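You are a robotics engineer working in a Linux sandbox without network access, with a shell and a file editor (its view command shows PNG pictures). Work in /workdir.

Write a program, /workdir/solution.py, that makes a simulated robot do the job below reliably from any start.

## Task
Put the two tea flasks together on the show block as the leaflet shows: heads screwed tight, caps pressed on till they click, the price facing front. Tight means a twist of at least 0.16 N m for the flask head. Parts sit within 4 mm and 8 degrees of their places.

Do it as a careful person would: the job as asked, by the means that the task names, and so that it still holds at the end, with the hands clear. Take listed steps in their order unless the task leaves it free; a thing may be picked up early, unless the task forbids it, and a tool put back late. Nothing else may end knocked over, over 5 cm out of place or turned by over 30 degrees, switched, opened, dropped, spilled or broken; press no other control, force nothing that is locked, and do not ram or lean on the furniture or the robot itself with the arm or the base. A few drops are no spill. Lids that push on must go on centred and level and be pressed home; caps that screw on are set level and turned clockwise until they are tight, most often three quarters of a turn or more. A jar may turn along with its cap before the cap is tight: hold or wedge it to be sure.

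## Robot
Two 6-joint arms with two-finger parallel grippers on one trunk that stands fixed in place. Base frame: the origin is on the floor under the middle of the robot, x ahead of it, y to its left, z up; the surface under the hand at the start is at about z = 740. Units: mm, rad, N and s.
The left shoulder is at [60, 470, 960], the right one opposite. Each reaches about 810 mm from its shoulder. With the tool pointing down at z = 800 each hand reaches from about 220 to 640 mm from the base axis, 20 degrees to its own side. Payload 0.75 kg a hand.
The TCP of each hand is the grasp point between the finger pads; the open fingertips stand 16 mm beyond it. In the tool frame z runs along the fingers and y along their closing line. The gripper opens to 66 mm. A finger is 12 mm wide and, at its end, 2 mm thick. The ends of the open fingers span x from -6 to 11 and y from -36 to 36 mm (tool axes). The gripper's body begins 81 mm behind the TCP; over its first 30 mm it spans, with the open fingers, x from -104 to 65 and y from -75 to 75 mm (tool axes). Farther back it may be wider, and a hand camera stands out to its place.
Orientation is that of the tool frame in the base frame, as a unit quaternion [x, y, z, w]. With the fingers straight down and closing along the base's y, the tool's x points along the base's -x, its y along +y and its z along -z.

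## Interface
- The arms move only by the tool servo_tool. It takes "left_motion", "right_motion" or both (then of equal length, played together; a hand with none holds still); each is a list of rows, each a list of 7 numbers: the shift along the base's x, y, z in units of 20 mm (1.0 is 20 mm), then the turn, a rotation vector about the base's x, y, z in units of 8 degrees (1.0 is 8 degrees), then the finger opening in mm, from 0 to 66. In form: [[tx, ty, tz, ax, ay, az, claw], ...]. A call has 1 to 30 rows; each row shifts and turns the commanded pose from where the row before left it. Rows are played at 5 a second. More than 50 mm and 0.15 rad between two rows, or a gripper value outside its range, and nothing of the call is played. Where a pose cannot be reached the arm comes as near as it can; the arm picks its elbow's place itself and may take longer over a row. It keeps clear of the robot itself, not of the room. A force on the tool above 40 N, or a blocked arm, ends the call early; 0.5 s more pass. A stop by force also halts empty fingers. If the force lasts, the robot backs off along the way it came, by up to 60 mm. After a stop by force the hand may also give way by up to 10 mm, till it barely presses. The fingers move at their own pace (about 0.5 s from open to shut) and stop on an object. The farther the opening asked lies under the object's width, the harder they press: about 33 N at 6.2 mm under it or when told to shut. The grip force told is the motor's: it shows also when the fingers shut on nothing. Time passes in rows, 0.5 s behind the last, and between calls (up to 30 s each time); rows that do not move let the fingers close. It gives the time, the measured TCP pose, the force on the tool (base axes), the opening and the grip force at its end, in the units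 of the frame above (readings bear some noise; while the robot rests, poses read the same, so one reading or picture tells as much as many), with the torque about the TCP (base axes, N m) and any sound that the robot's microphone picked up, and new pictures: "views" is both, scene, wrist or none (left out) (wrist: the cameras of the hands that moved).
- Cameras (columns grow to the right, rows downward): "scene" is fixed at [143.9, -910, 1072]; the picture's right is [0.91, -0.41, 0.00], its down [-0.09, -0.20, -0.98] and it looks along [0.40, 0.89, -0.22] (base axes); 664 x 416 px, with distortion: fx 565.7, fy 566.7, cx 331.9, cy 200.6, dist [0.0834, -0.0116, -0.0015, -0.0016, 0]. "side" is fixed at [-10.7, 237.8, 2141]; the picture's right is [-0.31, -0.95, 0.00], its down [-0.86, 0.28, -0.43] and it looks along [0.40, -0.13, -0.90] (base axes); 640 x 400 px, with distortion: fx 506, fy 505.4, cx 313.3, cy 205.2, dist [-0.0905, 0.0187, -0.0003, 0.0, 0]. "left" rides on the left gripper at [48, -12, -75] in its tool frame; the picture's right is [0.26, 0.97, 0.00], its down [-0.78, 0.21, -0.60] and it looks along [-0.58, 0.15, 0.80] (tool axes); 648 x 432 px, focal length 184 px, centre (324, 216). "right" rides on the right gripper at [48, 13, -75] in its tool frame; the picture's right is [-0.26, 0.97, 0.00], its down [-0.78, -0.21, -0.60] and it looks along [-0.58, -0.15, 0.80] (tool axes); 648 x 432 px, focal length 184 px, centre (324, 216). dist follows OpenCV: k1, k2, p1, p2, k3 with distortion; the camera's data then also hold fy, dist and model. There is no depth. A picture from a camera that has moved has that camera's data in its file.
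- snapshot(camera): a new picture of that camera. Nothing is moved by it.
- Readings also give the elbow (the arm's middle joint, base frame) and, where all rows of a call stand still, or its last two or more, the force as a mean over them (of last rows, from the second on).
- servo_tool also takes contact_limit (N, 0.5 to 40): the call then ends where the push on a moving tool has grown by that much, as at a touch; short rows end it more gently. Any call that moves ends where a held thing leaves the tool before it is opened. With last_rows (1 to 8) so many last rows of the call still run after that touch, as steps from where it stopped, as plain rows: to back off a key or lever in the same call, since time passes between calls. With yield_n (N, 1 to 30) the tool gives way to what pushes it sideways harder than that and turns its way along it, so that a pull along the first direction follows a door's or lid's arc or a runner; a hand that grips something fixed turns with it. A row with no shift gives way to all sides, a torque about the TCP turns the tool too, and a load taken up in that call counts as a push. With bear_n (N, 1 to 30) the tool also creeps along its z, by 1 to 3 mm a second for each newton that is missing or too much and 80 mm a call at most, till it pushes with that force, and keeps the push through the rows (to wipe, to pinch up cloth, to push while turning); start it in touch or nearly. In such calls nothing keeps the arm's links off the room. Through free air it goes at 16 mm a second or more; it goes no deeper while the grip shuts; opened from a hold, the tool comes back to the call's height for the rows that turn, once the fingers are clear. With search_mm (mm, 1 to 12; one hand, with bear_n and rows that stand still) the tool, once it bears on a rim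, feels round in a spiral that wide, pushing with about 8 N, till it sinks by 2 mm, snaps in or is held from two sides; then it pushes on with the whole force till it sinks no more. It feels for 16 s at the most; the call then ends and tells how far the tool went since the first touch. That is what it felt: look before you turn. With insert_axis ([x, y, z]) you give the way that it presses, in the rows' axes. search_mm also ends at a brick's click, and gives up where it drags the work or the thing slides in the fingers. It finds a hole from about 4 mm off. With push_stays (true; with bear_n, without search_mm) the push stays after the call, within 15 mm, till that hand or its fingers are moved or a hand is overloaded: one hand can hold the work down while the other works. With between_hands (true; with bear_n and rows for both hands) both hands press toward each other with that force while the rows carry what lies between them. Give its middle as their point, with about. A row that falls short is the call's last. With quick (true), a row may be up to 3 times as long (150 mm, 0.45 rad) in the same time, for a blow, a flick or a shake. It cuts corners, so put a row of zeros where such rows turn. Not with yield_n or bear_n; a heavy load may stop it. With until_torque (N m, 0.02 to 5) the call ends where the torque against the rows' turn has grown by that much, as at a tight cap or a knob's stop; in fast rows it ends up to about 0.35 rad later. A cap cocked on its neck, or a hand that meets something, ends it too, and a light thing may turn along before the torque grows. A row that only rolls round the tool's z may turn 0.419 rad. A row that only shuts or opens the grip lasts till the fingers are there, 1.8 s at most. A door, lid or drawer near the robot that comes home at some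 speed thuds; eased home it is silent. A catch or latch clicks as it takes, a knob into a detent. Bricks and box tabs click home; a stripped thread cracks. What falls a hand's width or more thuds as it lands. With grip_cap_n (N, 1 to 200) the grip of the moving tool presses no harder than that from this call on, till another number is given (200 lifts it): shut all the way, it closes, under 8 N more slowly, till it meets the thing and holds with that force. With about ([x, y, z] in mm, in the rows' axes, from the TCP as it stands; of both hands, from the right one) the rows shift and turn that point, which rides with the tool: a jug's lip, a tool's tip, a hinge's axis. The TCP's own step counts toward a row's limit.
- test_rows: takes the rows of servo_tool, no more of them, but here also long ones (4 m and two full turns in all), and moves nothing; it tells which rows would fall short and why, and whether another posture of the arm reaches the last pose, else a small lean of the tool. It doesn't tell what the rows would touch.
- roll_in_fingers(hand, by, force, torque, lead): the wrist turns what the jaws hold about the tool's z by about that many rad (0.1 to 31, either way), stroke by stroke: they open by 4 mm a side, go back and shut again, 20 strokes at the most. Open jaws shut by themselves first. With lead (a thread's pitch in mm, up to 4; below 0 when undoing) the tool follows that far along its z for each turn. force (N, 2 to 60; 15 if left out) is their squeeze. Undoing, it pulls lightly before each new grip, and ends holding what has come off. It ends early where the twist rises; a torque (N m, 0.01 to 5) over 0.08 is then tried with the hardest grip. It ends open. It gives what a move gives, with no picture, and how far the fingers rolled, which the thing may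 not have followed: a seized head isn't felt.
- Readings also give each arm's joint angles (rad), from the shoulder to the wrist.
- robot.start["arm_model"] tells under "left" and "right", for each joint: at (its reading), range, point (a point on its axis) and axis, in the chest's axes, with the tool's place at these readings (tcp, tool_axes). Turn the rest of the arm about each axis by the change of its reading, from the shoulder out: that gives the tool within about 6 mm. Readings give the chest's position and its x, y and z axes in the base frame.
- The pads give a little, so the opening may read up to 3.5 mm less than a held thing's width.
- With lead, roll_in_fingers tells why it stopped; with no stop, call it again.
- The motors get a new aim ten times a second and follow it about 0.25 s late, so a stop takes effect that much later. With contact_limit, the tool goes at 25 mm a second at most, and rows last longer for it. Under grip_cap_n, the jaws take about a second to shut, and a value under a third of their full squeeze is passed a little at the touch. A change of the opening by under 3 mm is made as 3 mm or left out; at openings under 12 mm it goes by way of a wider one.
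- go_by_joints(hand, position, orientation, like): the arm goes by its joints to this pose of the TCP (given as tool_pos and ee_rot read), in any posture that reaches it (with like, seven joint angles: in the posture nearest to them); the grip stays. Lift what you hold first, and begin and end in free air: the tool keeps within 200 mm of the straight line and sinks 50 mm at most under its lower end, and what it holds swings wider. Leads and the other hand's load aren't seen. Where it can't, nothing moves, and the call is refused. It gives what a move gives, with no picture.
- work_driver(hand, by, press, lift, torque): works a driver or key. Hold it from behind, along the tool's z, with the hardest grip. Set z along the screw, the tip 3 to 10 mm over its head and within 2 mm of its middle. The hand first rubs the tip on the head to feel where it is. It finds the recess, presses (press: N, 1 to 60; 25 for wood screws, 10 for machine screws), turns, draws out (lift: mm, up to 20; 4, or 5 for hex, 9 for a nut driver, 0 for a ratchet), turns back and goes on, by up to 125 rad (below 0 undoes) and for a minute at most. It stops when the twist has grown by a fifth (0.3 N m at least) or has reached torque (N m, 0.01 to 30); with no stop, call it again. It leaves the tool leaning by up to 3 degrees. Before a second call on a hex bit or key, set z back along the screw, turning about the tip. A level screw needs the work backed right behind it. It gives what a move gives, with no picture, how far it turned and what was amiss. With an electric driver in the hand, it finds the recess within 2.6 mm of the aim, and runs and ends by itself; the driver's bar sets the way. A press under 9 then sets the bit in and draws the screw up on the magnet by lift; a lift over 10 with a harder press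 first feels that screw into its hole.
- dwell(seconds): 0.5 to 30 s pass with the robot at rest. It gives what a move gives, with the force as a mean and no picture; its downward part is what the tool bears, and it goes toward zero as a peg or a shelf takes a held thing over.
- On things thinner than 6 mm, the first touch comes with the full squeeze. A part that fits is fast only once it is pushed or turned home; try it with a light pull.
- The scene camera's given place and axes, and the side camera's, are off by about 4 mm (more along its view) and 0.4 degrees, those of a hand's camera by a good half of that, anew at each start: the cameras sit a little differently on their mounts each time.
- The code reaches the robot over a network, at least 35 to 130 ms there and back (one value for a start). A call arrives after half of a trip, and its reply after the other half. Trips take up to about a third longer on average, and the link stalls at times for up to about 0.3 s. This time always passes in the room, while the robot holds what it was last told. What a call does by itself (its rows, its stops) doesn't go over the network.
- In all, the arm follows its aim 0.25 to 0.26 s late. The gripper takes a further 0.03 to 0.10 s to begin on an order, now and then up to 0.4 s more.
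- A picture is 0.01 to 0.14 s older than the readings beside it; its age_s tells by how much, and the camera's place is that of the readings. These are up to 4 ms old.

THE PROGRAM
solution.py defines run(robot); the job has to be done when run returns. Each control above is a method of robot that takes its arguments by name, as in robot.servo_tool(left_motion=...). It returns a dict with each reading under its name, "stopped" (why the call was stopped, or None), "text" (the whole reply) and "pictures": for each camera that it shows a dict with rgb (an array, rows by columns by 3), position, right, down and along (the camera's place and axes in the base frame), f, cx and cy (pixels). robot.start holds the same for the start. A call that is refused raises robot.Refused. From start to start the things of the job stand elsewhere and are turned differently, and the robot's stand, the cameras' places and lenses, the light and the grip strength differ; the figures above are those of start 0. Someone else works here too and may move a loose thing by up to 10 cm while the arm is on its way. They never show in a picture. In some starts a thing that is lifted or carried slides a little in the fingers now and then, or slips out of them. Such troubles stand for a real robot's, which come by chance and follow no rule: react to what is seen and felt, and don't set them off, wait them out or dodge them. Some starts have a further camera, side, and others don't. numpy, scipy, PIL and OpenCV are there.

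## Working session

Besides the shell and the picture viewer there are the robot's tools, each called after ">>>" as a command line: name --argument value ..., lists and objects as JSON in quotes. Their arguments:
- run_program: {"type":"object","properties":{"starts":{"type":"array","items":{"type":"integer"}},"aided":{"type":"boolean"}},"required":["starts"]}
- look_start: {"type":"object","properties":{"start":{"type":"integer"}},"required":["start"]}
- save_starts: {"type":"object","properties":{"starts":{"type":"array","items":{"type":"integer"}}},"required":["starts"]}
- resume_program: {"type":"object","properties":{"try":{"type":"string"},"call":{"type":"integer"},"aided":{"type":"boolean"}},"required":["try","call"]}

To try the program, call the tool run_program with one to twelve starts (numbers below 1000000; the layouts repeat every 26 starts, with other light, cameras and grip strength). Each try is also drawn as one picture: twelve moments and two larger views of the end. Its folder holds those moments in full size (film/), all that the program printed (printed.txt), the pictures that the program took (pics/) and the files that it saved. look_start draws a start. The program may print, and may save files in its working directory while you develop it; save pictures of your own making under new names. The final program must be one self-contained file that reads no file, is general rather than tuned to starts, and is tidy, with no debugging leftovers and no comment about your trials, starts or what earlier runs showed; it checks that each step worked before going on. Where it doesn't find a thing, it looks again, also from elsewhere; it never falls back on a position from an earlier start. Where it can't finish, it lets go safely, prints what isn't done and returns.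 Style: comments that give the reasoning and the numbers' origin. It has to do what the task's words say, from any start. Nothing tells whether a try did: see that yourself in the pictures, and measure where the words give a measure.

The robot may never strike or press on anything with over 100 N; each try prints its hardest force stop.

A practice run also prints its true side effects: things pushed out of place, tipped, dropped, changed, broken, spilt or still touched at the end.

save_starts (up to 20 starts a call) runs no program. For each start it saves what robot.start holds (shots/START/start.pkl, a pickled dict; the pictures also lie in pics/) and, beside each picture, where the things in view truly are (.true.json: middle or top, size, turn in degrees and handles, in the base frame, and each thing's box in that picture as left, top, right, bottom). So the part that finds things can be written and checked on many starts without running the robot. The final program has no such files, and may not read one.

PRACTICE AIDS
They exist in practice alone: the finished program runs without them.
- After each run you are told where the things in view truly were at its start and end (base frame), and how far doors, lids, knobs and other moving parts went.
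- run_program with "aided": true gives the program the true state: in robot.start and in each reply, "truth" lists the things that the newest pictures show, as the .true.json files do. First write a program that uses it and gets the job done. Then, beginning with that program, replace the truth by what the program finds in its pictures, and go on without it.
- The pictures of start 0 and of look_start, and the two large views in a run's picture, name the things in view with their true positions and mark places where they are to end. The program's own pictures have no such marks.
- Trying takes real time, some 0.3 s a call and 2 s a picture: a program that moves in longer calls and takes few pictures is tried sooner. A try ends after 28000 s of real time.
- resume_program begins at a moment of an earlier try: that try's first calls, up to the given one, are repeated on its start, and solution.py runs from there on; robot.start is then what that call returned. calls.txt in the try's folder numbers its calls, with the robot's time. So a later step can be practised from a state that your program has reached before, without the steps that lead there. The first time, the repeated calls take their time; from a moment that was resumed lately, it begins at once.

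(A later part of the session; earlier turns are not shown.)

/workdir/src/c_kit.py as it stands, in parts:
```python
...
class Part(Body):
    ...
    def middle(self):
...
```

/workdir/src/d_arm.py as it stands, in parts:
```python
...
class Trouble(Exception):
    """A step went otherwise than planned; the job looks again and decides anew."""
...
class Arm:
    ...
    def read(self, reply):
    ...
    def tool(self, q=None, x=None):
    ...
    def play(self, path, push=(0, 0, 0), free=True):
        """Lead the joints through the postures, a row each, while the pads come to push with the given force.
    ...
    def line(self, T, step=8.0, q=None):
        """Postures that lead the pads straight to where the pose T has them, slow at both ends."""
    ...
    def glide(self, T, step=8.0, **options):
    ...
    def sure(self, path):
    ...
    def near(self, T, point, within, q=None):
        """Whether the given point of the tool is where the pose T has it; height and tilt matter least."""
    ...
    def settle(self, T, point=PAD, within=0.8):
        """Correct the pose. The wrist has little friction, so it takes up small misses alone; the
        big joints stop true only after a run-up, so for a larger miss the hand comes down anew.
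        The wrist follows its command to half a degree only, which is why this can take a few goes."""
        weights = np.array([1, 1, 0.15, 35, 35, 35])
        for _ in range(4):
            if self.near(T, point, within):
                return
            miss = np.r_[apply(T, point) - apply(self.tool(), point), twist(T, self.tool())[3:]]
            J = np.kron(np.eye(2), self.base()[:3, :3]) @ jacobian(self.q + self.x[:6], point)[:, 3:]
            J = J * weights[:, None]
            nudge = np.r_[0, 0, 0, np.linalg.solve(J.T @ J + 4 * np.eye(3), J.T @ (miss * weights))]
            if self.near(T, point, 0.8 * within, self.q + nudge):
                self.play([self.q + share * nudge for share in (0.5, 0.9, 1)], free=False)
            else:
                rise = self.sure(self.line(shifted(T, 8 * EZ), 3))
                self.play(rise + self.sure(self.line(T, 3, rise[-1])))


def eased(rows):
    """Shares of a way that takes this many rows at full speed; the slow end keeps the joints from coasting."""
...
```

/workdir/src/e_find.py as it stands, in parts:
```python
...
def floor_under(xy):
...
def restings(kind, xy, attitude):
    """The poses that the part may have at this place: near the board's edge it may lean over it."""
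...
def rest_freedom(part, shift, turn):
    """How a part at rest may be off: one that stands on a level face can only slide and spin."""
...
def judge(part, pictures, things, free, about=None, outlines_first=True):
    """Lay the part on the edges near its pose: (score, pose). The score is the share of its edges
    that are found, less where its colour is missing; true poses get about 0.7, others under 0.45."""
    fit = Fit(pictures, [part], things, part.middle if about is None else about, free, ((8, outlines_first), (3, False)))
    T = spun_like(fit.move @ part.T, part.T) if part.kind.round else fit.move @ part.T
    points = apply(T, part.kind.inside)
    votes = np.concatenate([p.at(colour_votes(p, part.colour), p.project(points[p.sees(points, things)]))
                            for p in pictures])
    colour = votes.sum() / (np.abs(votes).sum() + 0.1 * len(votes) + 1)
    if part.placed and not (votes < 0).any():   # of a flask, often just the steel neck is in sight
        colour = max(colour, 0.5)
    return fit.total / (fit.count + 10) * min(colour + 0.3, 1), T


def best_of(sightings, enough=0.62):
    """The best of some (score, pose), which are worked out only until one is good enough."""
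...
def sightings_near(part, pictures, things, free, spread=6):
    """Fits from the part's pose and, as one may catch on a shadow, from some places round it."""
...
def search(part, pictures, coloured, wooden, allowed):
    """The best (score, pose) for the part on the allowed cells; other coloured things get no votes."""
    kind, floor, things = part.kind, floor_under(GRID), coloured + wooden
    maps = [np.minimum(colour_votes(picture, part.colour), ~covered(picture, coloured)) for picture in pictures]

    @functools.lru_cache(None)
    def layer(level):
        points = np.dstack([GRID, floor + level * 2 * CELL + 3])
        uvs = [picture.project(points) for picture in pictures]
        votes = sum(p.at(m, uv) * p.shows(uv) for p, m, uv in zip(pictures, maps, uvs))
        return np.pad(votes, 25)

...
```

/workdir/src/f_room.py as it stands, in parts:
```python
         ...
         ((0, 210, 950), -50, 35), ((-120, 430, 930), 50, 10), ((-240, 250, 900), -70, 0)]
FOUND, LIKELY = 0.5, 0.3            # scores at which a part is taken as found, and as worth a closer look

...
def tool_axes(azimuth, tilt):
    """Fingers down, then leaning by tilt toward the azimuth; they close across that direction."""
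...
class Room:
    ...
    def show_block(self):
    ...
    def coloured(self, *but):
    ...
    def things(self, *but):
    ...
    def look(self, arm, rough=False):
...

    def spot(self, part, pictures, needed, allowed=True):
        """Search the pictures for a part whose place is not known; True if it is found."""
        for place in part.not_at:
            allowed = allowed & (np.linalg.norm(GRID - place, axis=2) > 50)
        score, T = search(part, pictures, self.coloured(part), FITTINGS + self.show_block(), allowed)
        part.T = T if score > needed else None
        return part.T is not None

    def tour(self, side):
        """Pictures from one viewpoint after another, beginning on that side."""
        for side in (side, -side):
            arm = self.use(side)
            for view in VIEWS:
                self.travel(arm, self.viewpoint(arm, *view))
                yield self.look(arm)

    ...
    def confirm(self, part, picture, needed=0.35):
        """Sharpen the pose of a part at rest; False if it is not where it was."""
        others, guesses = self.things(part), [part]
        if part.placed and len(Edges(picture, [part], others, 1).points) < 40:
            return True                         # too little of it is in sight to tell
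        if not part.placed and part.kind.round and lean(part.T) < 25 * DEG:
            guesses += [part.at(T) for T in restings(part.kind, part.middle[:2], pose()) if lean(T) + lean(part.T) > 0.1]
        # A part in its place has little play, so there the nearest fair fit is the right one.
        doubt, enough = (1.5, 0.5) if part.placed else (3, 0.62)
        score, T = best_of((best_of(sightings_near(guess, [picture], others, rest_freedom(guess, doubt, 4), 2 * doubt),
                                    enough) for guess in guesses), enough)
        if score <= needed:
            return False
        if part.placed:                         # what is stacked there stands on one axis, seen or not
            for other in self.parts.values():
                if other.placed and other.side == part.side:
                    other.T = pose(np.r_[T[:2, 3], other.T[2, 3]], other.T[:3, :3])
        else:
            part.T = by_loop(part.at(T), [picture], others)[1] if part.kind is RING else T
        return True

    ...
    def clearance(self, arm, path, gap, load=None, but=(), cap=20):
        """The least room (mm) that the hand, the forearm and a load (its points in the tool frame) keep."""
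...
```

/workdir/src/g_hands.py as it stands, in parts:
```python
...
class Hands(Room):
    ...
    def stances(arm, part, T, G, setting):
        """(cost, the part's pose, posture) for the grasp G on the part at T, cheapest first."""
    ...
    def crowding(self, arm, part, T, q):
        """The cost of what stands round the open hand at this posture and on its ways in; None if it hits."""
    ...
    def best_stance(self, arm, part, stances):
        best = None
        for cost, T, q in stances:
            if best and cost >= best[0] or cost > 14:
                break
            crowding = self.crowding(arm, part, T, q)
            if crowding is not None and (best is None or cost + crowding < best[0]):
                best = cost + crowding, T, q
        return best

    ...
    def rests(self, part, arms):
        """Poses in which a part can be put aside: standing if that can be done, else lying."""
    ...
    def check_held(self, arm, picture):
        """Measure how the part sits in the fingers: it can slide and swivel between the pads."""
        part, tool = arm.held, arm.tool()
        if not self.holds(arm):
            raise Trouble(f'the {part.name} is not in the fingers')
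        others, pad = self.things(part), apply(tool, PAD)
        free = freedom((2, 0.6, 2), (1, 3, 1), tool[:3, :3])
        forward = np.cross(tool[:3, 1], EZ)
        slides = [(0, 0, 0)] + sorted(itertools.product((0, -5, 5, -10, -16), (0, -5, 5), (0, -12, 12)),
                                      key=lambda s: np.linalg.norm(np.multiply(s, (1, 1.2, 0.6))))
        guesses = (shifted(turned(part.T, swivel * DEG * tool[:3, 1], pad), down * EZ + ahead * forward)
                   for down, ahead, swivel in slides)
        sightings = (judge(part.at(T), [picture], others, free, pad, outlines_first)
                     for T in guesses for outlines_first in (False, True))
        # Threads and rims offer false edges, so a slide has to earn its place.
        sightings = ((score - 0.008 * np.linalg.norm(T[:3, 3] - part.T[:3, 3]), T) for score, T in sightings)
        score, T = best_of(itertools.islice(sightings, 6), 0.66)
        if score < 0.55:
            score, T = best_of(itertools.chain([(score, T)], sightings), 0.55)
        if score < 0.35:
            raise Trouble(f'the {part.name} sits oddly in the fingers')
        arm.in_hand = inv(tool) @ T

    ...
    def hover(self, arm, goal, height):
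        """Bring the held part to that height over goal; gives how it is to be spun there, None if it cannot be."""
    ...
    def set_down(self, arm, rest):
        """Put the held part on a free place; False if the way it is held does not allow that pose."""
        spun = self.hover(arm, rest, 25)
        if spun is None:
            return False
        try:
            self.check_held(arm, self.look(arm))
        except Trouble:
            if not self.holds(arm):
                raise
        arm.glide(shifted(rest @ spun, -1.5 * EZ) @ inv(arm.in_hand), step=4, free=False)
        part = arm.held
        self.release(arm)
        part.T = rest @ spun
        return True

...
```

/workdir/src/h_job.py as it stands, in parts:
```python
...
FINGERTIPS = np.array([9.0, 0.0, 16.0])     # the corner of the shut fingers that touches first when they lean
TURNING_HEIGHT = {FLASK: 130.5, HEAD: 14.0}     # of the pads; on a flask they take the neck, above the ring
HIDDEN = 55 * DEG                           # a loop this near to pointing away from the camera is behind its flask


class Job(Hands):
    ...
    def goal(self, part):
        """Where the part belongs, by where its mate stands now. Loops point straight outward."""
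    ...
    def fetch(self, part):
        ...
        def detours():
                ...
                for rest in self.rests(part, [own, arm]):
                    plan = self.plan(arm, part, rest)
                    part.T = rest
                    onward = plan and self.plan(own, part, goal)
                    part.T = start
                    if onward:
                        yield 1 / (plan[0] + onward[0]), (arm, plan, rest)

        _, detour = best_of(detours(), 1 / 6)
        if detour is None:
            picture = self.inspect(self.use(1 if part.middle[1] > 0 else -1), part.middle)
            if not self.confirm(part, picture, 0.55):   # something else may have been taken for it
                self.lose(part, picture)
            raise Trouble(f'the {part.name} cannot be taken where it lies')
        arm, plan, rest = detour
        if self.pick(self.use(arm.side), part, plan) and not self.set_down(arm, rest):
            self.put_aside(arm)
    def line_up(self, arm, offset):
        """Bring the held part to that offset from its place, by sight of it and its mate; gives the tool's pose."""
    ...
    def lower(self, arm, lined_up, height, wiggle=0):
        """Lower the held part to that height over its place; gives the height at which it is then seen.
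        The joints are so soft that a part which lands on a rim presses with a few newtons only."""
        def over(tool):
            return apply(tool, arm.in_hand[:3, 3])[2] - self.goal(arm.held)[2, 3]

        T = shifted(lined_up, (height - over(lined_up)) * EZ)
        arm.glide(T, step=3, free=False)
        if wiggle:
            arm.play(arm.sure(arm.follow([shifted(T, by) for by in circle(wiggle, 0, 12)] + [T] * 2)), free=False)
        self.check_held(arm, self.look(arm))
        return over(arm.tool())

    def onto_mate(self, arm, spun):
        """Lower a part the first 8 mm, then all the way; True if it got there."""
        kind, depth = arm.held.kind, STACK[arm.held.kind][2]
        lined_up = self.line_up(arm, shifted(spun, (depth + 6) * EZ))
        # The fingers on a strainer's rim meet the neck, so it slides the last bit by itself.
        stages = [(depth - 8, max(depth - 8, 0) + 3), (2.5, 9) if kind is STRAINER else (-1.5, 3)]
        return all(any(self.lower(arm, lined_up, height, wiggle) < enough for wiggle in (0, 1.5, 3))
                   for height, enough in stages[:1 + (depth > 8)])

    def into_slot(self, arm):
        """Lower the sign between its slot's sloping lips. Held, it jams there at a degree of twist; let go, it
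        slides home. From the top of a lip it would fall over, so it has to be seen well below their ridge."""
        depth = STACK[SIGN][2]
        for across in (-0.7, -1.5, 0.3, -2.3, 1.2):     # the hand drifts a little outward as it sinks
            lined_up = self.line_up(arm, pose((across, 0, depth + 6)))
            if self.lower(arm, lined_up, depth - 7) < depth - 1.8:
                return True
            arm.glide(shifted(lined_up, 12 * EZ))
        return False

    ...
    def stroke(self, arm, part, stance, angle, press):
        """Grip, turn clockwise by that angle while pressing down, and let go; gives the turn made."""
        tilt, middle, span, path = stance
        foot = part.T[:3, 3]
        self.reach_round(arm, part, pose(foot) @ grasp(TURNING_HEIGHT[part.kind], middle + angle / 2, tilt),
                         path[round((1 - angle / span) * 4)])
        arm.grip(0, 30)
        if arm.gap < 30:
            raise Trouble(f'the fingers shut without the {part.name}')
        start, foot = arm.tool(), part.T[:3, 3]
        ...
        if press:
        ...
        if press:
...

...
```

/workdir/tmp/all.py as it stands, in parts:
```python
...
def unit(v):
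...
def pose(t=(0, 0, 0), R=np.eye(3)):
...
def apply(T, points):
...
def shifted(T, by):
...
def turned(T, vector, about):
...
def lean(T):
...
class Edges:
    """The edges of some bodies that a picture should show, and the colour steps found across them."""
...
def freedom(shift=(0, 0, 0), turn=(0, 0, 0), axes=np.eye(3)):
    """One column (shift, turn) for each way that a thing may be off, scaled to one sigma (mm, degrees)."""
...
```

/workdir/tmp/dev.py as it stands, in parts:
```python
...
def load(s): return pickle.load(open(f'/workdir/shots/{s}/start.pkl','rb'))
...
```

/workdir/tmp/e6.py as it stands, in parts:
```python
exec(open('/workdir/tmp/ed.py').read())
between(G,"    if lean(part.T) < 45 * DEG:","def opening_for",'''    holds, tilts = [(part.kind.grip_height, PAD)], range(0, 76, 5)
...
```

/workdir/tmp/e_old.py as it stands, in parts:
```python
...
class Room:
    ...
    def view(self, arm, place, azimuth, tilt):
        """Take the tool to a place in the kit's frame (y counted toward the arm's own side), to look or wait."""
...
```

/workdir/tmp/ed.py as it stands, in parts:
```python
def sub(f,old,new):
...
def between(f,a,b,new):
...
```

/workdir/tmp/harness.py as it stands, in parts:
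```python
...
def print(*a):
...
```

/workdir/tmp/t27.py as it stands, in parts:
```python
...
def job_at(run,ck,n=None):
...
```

```bash
cd /workdir; python3 - <<'E'
import pickle,glob
s=pickle.load(open(glob.glob('/workdir/shots/*/start.pkl')[0],'rb'))
for k in('left','right'): print(s['arm_model'][k]['range'])
E
cat > tmp/t54.py <<'E'
exec(open('/workdir/tmp/t27.py').read().split("if __name__")[0])
np.set_printoptions(precision=2,suppress=True,linewidth=200)
job=job_at('030_start79',897,897);arm=job.arms[-1];part=arm.held;job.things();print(len(arm.shunned))
for rest in list(job.rests(part,[arm]))[:3]:
    st=job.stances(arm,part,rest,inv(arm.in_hand),True)
    print(rest[:3,3],len(st),[(round(c,1),job.crowding(arm,part,T,q)) for c,T,q in st[:4]])
c,T,q=st[0];print(np.arccos(-arm.tool(q)[2,2])/DEG,job.clearance(arm,[q],52),arm.in_hand[:3,3])
E
python3 tmp/t54.py
```

```text
[[-3.05433, 3.05433], [-1.81514, 1.22173], [0.0, 0.0], [0.03491, 3.10669], [-3.05433, 3.05433], [-1.8326, 2.19911], [-3.05433, 3.05433]]
[[-3.05433, 3.05433], [-1.81514, 1.22173], [0.0, 0.0], [0.03491, 3.10669], [-3.05433, 3.05433], [-1.8326, 2.19911], [-3.05433, 3.05433]]
3
[ -80. -300.  748.] 68 [(np.float64(0.1), None), (np.float64(0.2), None), (np.float64(0.2), None), (np.float64(0.2), None)]
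[ -60. -380.  748.] 68 [(np.float64(0.1), None), (np.float64(0.1), None), (np.float64(0.2), None), (np.float64(0.2), None)]
[-260.  -40.  740.] 68 [(np.float64(0.2), None), (np.float64(0.2), None), (np.float64(0.2), None), (np.float64(0.2), None)]
23.613217369953635 -0.012916460757196546 [10.23  0.53 16.24]
```

```bash
cd /workdir; python3 - <<'E'
import re,glob,numpy as np
R=[]
for f in sorted(glob.glob('/workdir/runs/030*/dev.txt')):
    for l in open(f):
        m=re.search(r'\[(\d+) .*settle (\d+) \[(.*?)\] \[(.*?)\]',l)
        if m: v=[float(x) for x in m[3].split()];R.append((np.hypot(*v[:2]),abs(v[2]),int(m[2]),f.split('start')[1][:3],m[1]))
A=np.array([r[:3] for r in R]);print(len(A),np.percentile(A[:,0],[50,90,97]),np.bincount(A[:,2].astype(int)))
print([(round(r[0],1),r[1],r[3],r[4]) for r in R if r[0]>2.6 or r[1]>5])
E
grep -h -B2 "sits oddly" runs/030_start88/dev.txt runs/030_start98/dev.txt | cut -c1-130;  grep -h "held raised" runs/030_start103/dev.txt | cut -c1-130
```

```text
454 [0.98488578 1.92898608 2.90021838] [  0 140  95  35 184]
[(np.float64(1.8), 5.2, '100', '128'), (np.float64(3.1), 0.7, '79/', '808'), (np.float64(2.6), 4.5, '79/', '851'), (np.float64(3.3), 6.1, '79/', '856'), (np.float64(2.9), 5.0, '79/', '861'), (np.float64(4.7), 7.9, '79/', '878'), (np.float64(5.2), 7.5, '79/', '883'), (np.float64(4.9), 7.6, '79/', '888'), (np.float64(5.8), 5.1, '83/', '50'), (np.float64(2.7), 1.5, '83/', '142'), (np.float64(1.2), 5.1, '84/', '465'), (np.float64(0.8), 6.4, '84/', '470'), (np.float64(7.3), 2.7, '84/', '719'), (np.float64(7.8), 5.0, '84/', '726'), (np.float64(9.1), 4.3, '84/', '737'), (np.float64(7.9), 5.1, '84/', '742'), (np.float64(8.4), 7.2, '84/', '747'), (np.float64(1.9), 5.2, '88/', '158'), (np.float64(1.1), 5.1, '89/', '125'), (np.float64(3.8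), 0.4, '98/', '690'), (np.float64(2.6), 1.8, '98/', '811'), (np.float64(3.0), 4.1, '99/', '648'), (np.float64(3.0), 2.5, '99/', '713'), (np.float64(2.7), 0.7, '99/', '738')]
[262 489s]  rest right strainer True 0.65/1 e-t [-0.3 -0.8 -0.4] tilt 86/85 z728
[266 496s]  held raised 0.27/92 gap 32.4 pad [-3.1  1.4  8.3] e-t [-0.9 -2.3 -1.2] tilt 86/85 z774
[266 496s] PRINT Trying again: the right strainer sits oddly in the fingers.
[193 364s]  held raised 0.27/92 gap 31.9 pad [-4.1 -0.1  7.9] e-t [ 0.9  1.2 -0.1] tilt 85/87 z758
```

```bash
cd /workdir; ls runs/030_start88/fits | awk -F_ '$1>=258 && $1<=272' | tr '\n' ' '; python3 - <<'E'
import cv2,glob,numpy as np
fs=[]
for r,a,b in (('88',262,270),('103',184,197),('100',225,245)):
    fs+=[f for f in sorted(glob.glob(f'/workdir/runs/030_start{r}/fits/*.jpg')) if a<=int(f.split('/')[-1][:4])<=b][:5]
W=270;m=np.zeros((W*((len(fs)+4)//5),W*5,3),np.uint8)
for k,f in enumerate(fs):
    i=cv2.imread(f);s=W/max(i.shape);i=cv2.resize(i,None,fx=s,fy=s,interpolation=cv2.INTER_AREA)[:W,:W];m[k//5*W:k//5*W+i.shape[0],k%5*W:k%5*W+i.shape[1]]=i
cv2.imwrite('/workdir/tmp/m.png',m)
E
```

```text
0259_095.jpg 0262_096.jpg 0266_097.jpg 0270_098.jpg 
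```

View /workdir/tmp/m.png

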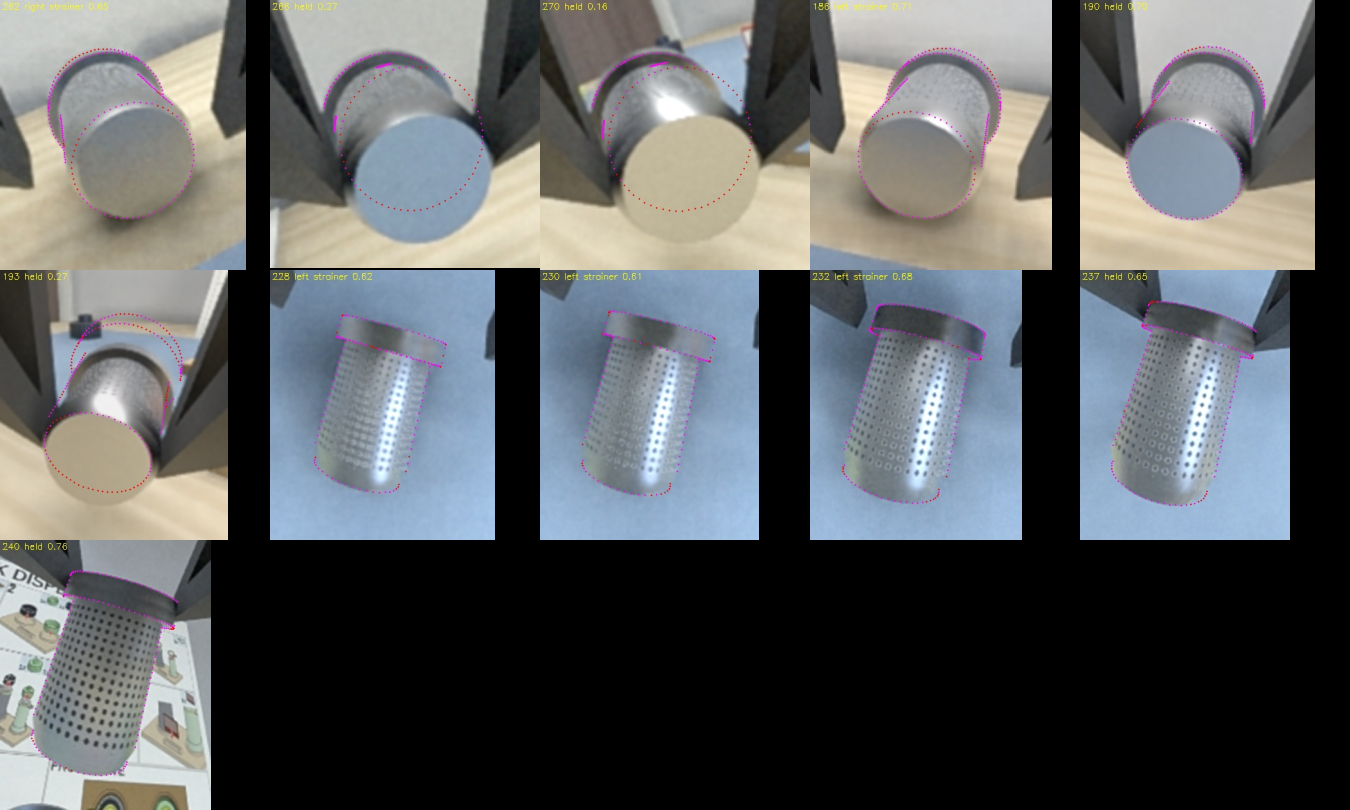

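```bash
cd /workdir; python3 - <<'E'
exec(open('/workdir/tmp/ed.py').read())
# settle must get there
sub(D,'''                self.play(rise + self.sure(self.line(T, 3, rise[-1])))
''','''                self.play(rise + self.sure(self.line(T, 3, rise[-1])))
        if not self.near(T, point, 4.5):
            raise Trouble(f'the {self.name} hand does not get to its place')
''')
# colour term
sub(E,'''    if part.placed and not (votes < 0).any():   # of a flask, often just the steel neck is in sight
        colour = max(colour, 0.5)
''','''    if part.kind in (HEAD, CAP):
        if part.offered:                        # a bare neck or spout has like edges, but a third of the colour
            colour = 2 * votes.sum() / (len(votes) + 1) - 0.7
    elif part.kind is STRAINER and np.linalg.norm(pictures[0].eye - part.middle) < 200:
        colour = 0.7                            # from near by it mirrors the board, and its edges are proof enough
    elif part.placed and not (votes < 0).any():     # of a flask, often just the steel neck is in sight
        colour = max(colour, 0.5)
''')
# hidden mate
between(F,'''        others, guesses = self.things(part), [part]
''','''        if score <= needed:
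            return False
        if part.placed: ''','''        others, guesses = self.things(part), [part]
        if not part.placed and part.kind.round and lean(part.T) < 25 * DEG:
            guesses += [part.at(T) for T in restings(part.kind, part.middle[:2], pose()) if lean(T) + lean(part.T) > 0.1]
        if part.placed and len(Edges(picture, [part], others, 1).points) < 40:
            # So little of it is in sight that it cannot be doubted; that little still tells where it stands.
            score, T = 1, Fit([picture], [part], others, part.middle, freedom((2, 2, 0.7))).move @ part.T
        else:                                   # a part in its place has little play: take the nearest fair fit
            doubt, enough = (1.5, 0.5) if part.placed else (3, 0.62)
            score, T = best_of((best_of(sightings_near(guess, [picture], others, rest_freedom(guess, doubt, 4), 2 * doubt),
                                        enough) for guess in guesses), enough)
''')
between(F,'''    def spot(self, part''','''    def tour(''','''    def spot(self, part, pictures, needed, allowed=True):
        """Search the pictures for a part whose place is not known; True if it is found."""
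        denied = np.zeros(GRID.shape[:2], bool)
        for place in part.not_at:
            denied |= np.linalg.norm(GRID - place, axis=2) < 50
        for cells, bar in ((allowed & denied, SURE), (allowed & ~denied, needed)):
            score, T = search(part, pictures, self.coloured(part), FITTINGS + self.show_block(), cells)
            part.T = T if score > bar else None
            if part.T is not None:
                return True
        return False

''')
sub(F,'''FOUND, LIKELY = 0.5, 0.3            # scores at which a part is taken as found, and as worth a closer look''',
'''# Scores at which a part is taken as found where a closer look once missed it, as found, and as worth a closer look.
SURE, FOUND, LIKELY = 0.62, 0.5, 0.3''')
E
sed -n '/def confirm/,/def watch_block/p' src/f_room.py; cat tmp/ed.py
```

```text
    def confirm(self, part, picture, needed=0.35):
        """Sharpen the pose of a part at rest; False if it is not where it was."""
        others, guesses = self.things(part), [part]
        if not part.placed and part.kind.round and lean(part.T) < 25 * DEG:
            guesses += [part.at(T) for T in restings(part.kind, part.middle[:2], pose()) if lean(T) + lean(part.T) > 0.1]
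        if part.placed and len(Edges(picture, [part], others, 1).points) < 40:
            # So little of it is in sight that it cannot be doubted; that little still tells where it stands.
            score, T = 1, Fit([picture], [part], others, part.middle, freedom((2, 2, 0.7))).move @ part.T
        else:                                   # a part in its place has little play: take the nearest fair fit
            doubt, enough = (1.5, 0.5) if part.placed else (3, 0.62)
            score, T = best_of((best_of(sightings_near(guess, [picture], others, rest_freedom(guess, doubt, 4), 2 * doubt),
                                        enough) for guess in guesses), enough)
        if score <= needed:
            return False
        if part.placed:                         # what is stacked there stands on one axis, seen or not
            for other in self.parts.values():
                if other.placed and other.side == part.side:
                    other.T = pose(np.r_[T[:2, 3], other.T[2, 3]], other.T[:3, :3])
        else:
            part.T = by_loop(part.at(T), [picture], others)[1] if part.kind is RING else T
        return True

    def watch_block(self, arm, picture):
def sub(f,old,new):
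    s=open(f).read(); assert s.count(old)>=1,(f,old); open(f,'w').write(s.replace(old,new))
def between(f,a,b,new):
    s=open(f).read(); i=s.index(a); j=s.index(b,i) if b else len(s); open(f,'w').write(s[:i]+new+s[j:])
A,B,C,D,E,F,G,H=['/workdir/src/'+n+'.py' for n in('a_geom','b_vision','c_kit','d_arm','e_find','f_room','g_hands','h_job')]
```

```bash
cd /workdir; python3 - <<'E'
exec(open('/workdir/tmp/ed.py').read())
between(E,'''    if part.kind in (HEAD, CAP):
''','''    return fit.total / (fit.count + 10)''','''    if part.offered and part.kind in (HEAD, CAP):
        colour = 2 * votes.sum() / (len(votes) + 1) - 0.7   # a bare neck has like edges, but a third of the colour
    elif part.placed and not (votes < 0).any():
        colour = max(colour, 0.5)                           # of a flask, often just the steel neck is in sight
    elif part.kind is STRAINER and unit(part.middle - pictures[0].eye) @ T[:3, 2] > 0.6:
        colour = max(colour, 0.45)                          # its underside mirrors the board
''')
sub(E,'''    kind, floor, things = part.kind, floor_under(GRID), coloured + wooden
''','''    if not allowed.any():
        return 0, None
    kind, floor, things = part.kind, floor_under(GRID), coloured + wooden
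''')
# held part
between(G,'''        others, pad = self.things(part), apply(tool, PAD)
''','''        sightings = (judge(part.at(T)''','''        others, pad = self.things(part), apply(tool, PAD)
        free, forward = freedom((2, 0.6, 2), (1, 3, 1), tool[:3, :3]), np.cross(tool[:3, 1], EZ)
        centred = shifted(part.T, (pad - part.middle) @ tool[:3, 1] * tool[:3, 1])
        slides = sorted(itertools.product((0, -5, 5, -10, -16), (0, -5, 5), (0, -8, 8, -18, 18)),
                        key=lambda s: np.linalg.norm(np.multiply(s, (1, 1.2, 0.5))))
        guesses = (shifted(turned(centred, swivel * DEG * tool[:3, 1], pad), down * EZ + ahead * forward)
                   for down, ahead, swivel in slides)
''')
sub(G,'''score - 0.008 * np.linalg.norm(T[:3, 3] - part.T[:3, 3]), T) for''','''score - 0.008 * np.linalg.norm(T[:3, 3] - centred[:3, 3]), T) for''')
sub(G,'itertools.islice(sightings, 6), 0.66','itertools.islice(sightings, 10), 0.66')
sub(G,'''        best = None
        for cost, T, q in stances:
            if best and cost >= best[0] or cost > 14:
''','''        best = None
        for cost, T, q in stances:          # a part that lies may have rolled to the very end of the reach
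            if best and cost >= best[0] or cost > (14 if lean(T) < 45 * DEG else 35):
''')
between(G,'''        spun = self.hover(arm, rest, 25)
''','''        try:
            self.check_held(arm, self.look(arm))
        except''','''        for fall in (0, 4, 9):                  # fingers that reach lower than the part have to let it fall a little
            spun = self.hover(arm, shifted(rest, fall * EZ), 25)
            if spun is not None:
                break
        else:
            return False
''')
sub(G,"arm.glide(shifted(rest @ spun, -1.5 * EZ) @ inv(arm.in_hand)","arm.glide(shifted(rest @ spun, (fall - 1.5) * EZ) @ inv(arm.in_hand)")
# job
sub(H,"_, detour = best_of(detours(), 1 / 6)","_, detour = best_of(itertools.islice(detours(), 12), 1 / 6)")
between(H,'''    def onto_mate(''','''    def into_slot(''','''    def onto_mate(self, arm, spun):
        """Lower a part the first 8 mm, then all the way; True if it got there. If it lands on a rim, it is
        tried again a little nearer or farther, since a camera errs most along its view."""
        part, depth, forward = arm.held, STACK[arm.held.kind][2], np.cross(arm.tool()[:3, 1], EZ)
        # The fingers on a strainer's rim meet the neck, so it slides the last bit by itself.
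        stages = [(depth - 8, max(depth - 8, 0) + 3), (2.5, 9) if part.kind is STRAINER else (-1.5, 3)][:1 + (depth > 8)]
        askew = (4 if part.kind in (HEAD, CAP) else 8) * DEG    # a head that is let go cocked can spring off
        for ahead in (0, -1.5, 1.5):
            aside = self.goal(part)[:3, :3].T @ forward * ahead
            lined_up = self.line_up(arm, shifted(spun, (depth + 6) * EZ + aside))
            if all(any(self.lower(arm, lined_up, height, wiggle) < enough for wiggle in (0, 1.5, 2.5))
                   for height, enough in stages) and lean(arm.tool() @ arm.in_hand) < askew:
                return True
            arm.glide(shifted(lined_up, 12 * EZ))
        return False

''')
sub(H,'''TURNING_HEIGHT = {FLASK: 130.5, HEAD: 14.0}     # of the pads; on a flask they take the neck, above the ring
''','''TURNING_HEIGHT = {FLASK: 130.5, HEAD: 14.0}     # of the pads; on a flask they take the neck, above the ring
TURNING_WIDTH = {FLASK: 39.0, HEAD: HEAD.width}
''')
sub(H,"        if arm.gap < 30:\n","        if arm.gap < TURNING_WIDTH[part.kind] - 7:\n")
E
grep -n "forward" src/*.py | cut -c1-160; python3 - <<'E'
import numpy as np
exec(open('/workdir/tmp/dev.py').read())
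R=tool_axes(0,.7);print(np.cross(R[:,1],EZ))
E
python3 tmp/t51.py head cap 2>&1 | grep -v Warn | grep -v "^  "
```

```text
src/g_hands.py:130:        free, forward = freedom((2, 0.6, 2), (1, 3, 1), tool[:3, :3]), np.cross(tool[:3, 1], EZ)
src/g_hands.py:134:        guesses = (shifted(turned(centred, swivel * DEG * tool[:3, 1], pad), down * EZ + ahead * forward)
src/h_job.py:115:        part, depth, forward = arm.held, STACK[arm.held.kind][2], np.cross(arm.tool()[:3, 1], EZ)
src/h_job.py:120:            aside = self.goal(part)[:3, :3].T @ forward * ahead
[1. 0. 0.]
head held mate ring strainer confirm
 mean [-0.4  1.  -1.1] [ 0.3  0.7 -0. ] [ 0.5  0.4 -1.7] [-0.8  0.7 -0.5] [0.3 0.7 0. ] 
 std  [1.2 1.5 0.5] [1.  1.3 3.7] [1.2 1.4 3.5] [1.1 1.4 3.6] [1.  1.3 3.7]
 rel mean [-0.7  0.4 -1.1] [-0.8  0.9  0.6] [ 0.1  0.3 -0.3] [-0.6  0.5 -1.1] 
 rel std  [0.6 0.4 4. ] [0.6 0.3 3.8] [0.6 0.6 3.9] [0.6 0.4 4. ]
cap held mate ring strainer confirm
 mean [-0.7  0.4 -0.9] [-0.5  0.  -1. ] [-0.5 -0.2 -0.7] [-0.5  0.5 -0.4] [-0.5  0.  -0.2] 
 std  [0.8 1.1 0.4] [1.  1.  0.5] [1.4 1.1 0.6] [1.3 1.1 0. ] [1. 1. 0.]
 rel mean [-0.4  0.2 -0.1] [-0.3  0.5  0. ] [-0.5 -0.1 -0.5] [-0.4  0.2 -0.7] 
 rel std  [0.6 0.5 0.4] [1.1 0.5 0.8] [1.1 0.7 0.4] [0.6 0.5 0.4]
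```

```bash
cd /workdir; time python3 tmp/mock.py 34 41 2>&1 | tail -12 | cut -c1-200; cat solution.py
```

```text
leaflet 0.76 [160.52  -0.36 746.  ]
34 robot s 980.7 170 pics 34 strokes cpu 37
leaflet 0.66 [164.3  -20.55 746.  ]
41 robot s 1062.6 176 pics 41 strokes cpu 24
exec(open('/workdir/tmp/harness.py').read())
run=guarded(whole)
real	1m2.374s
user	1m3.981s
sys	0m0.133s
```

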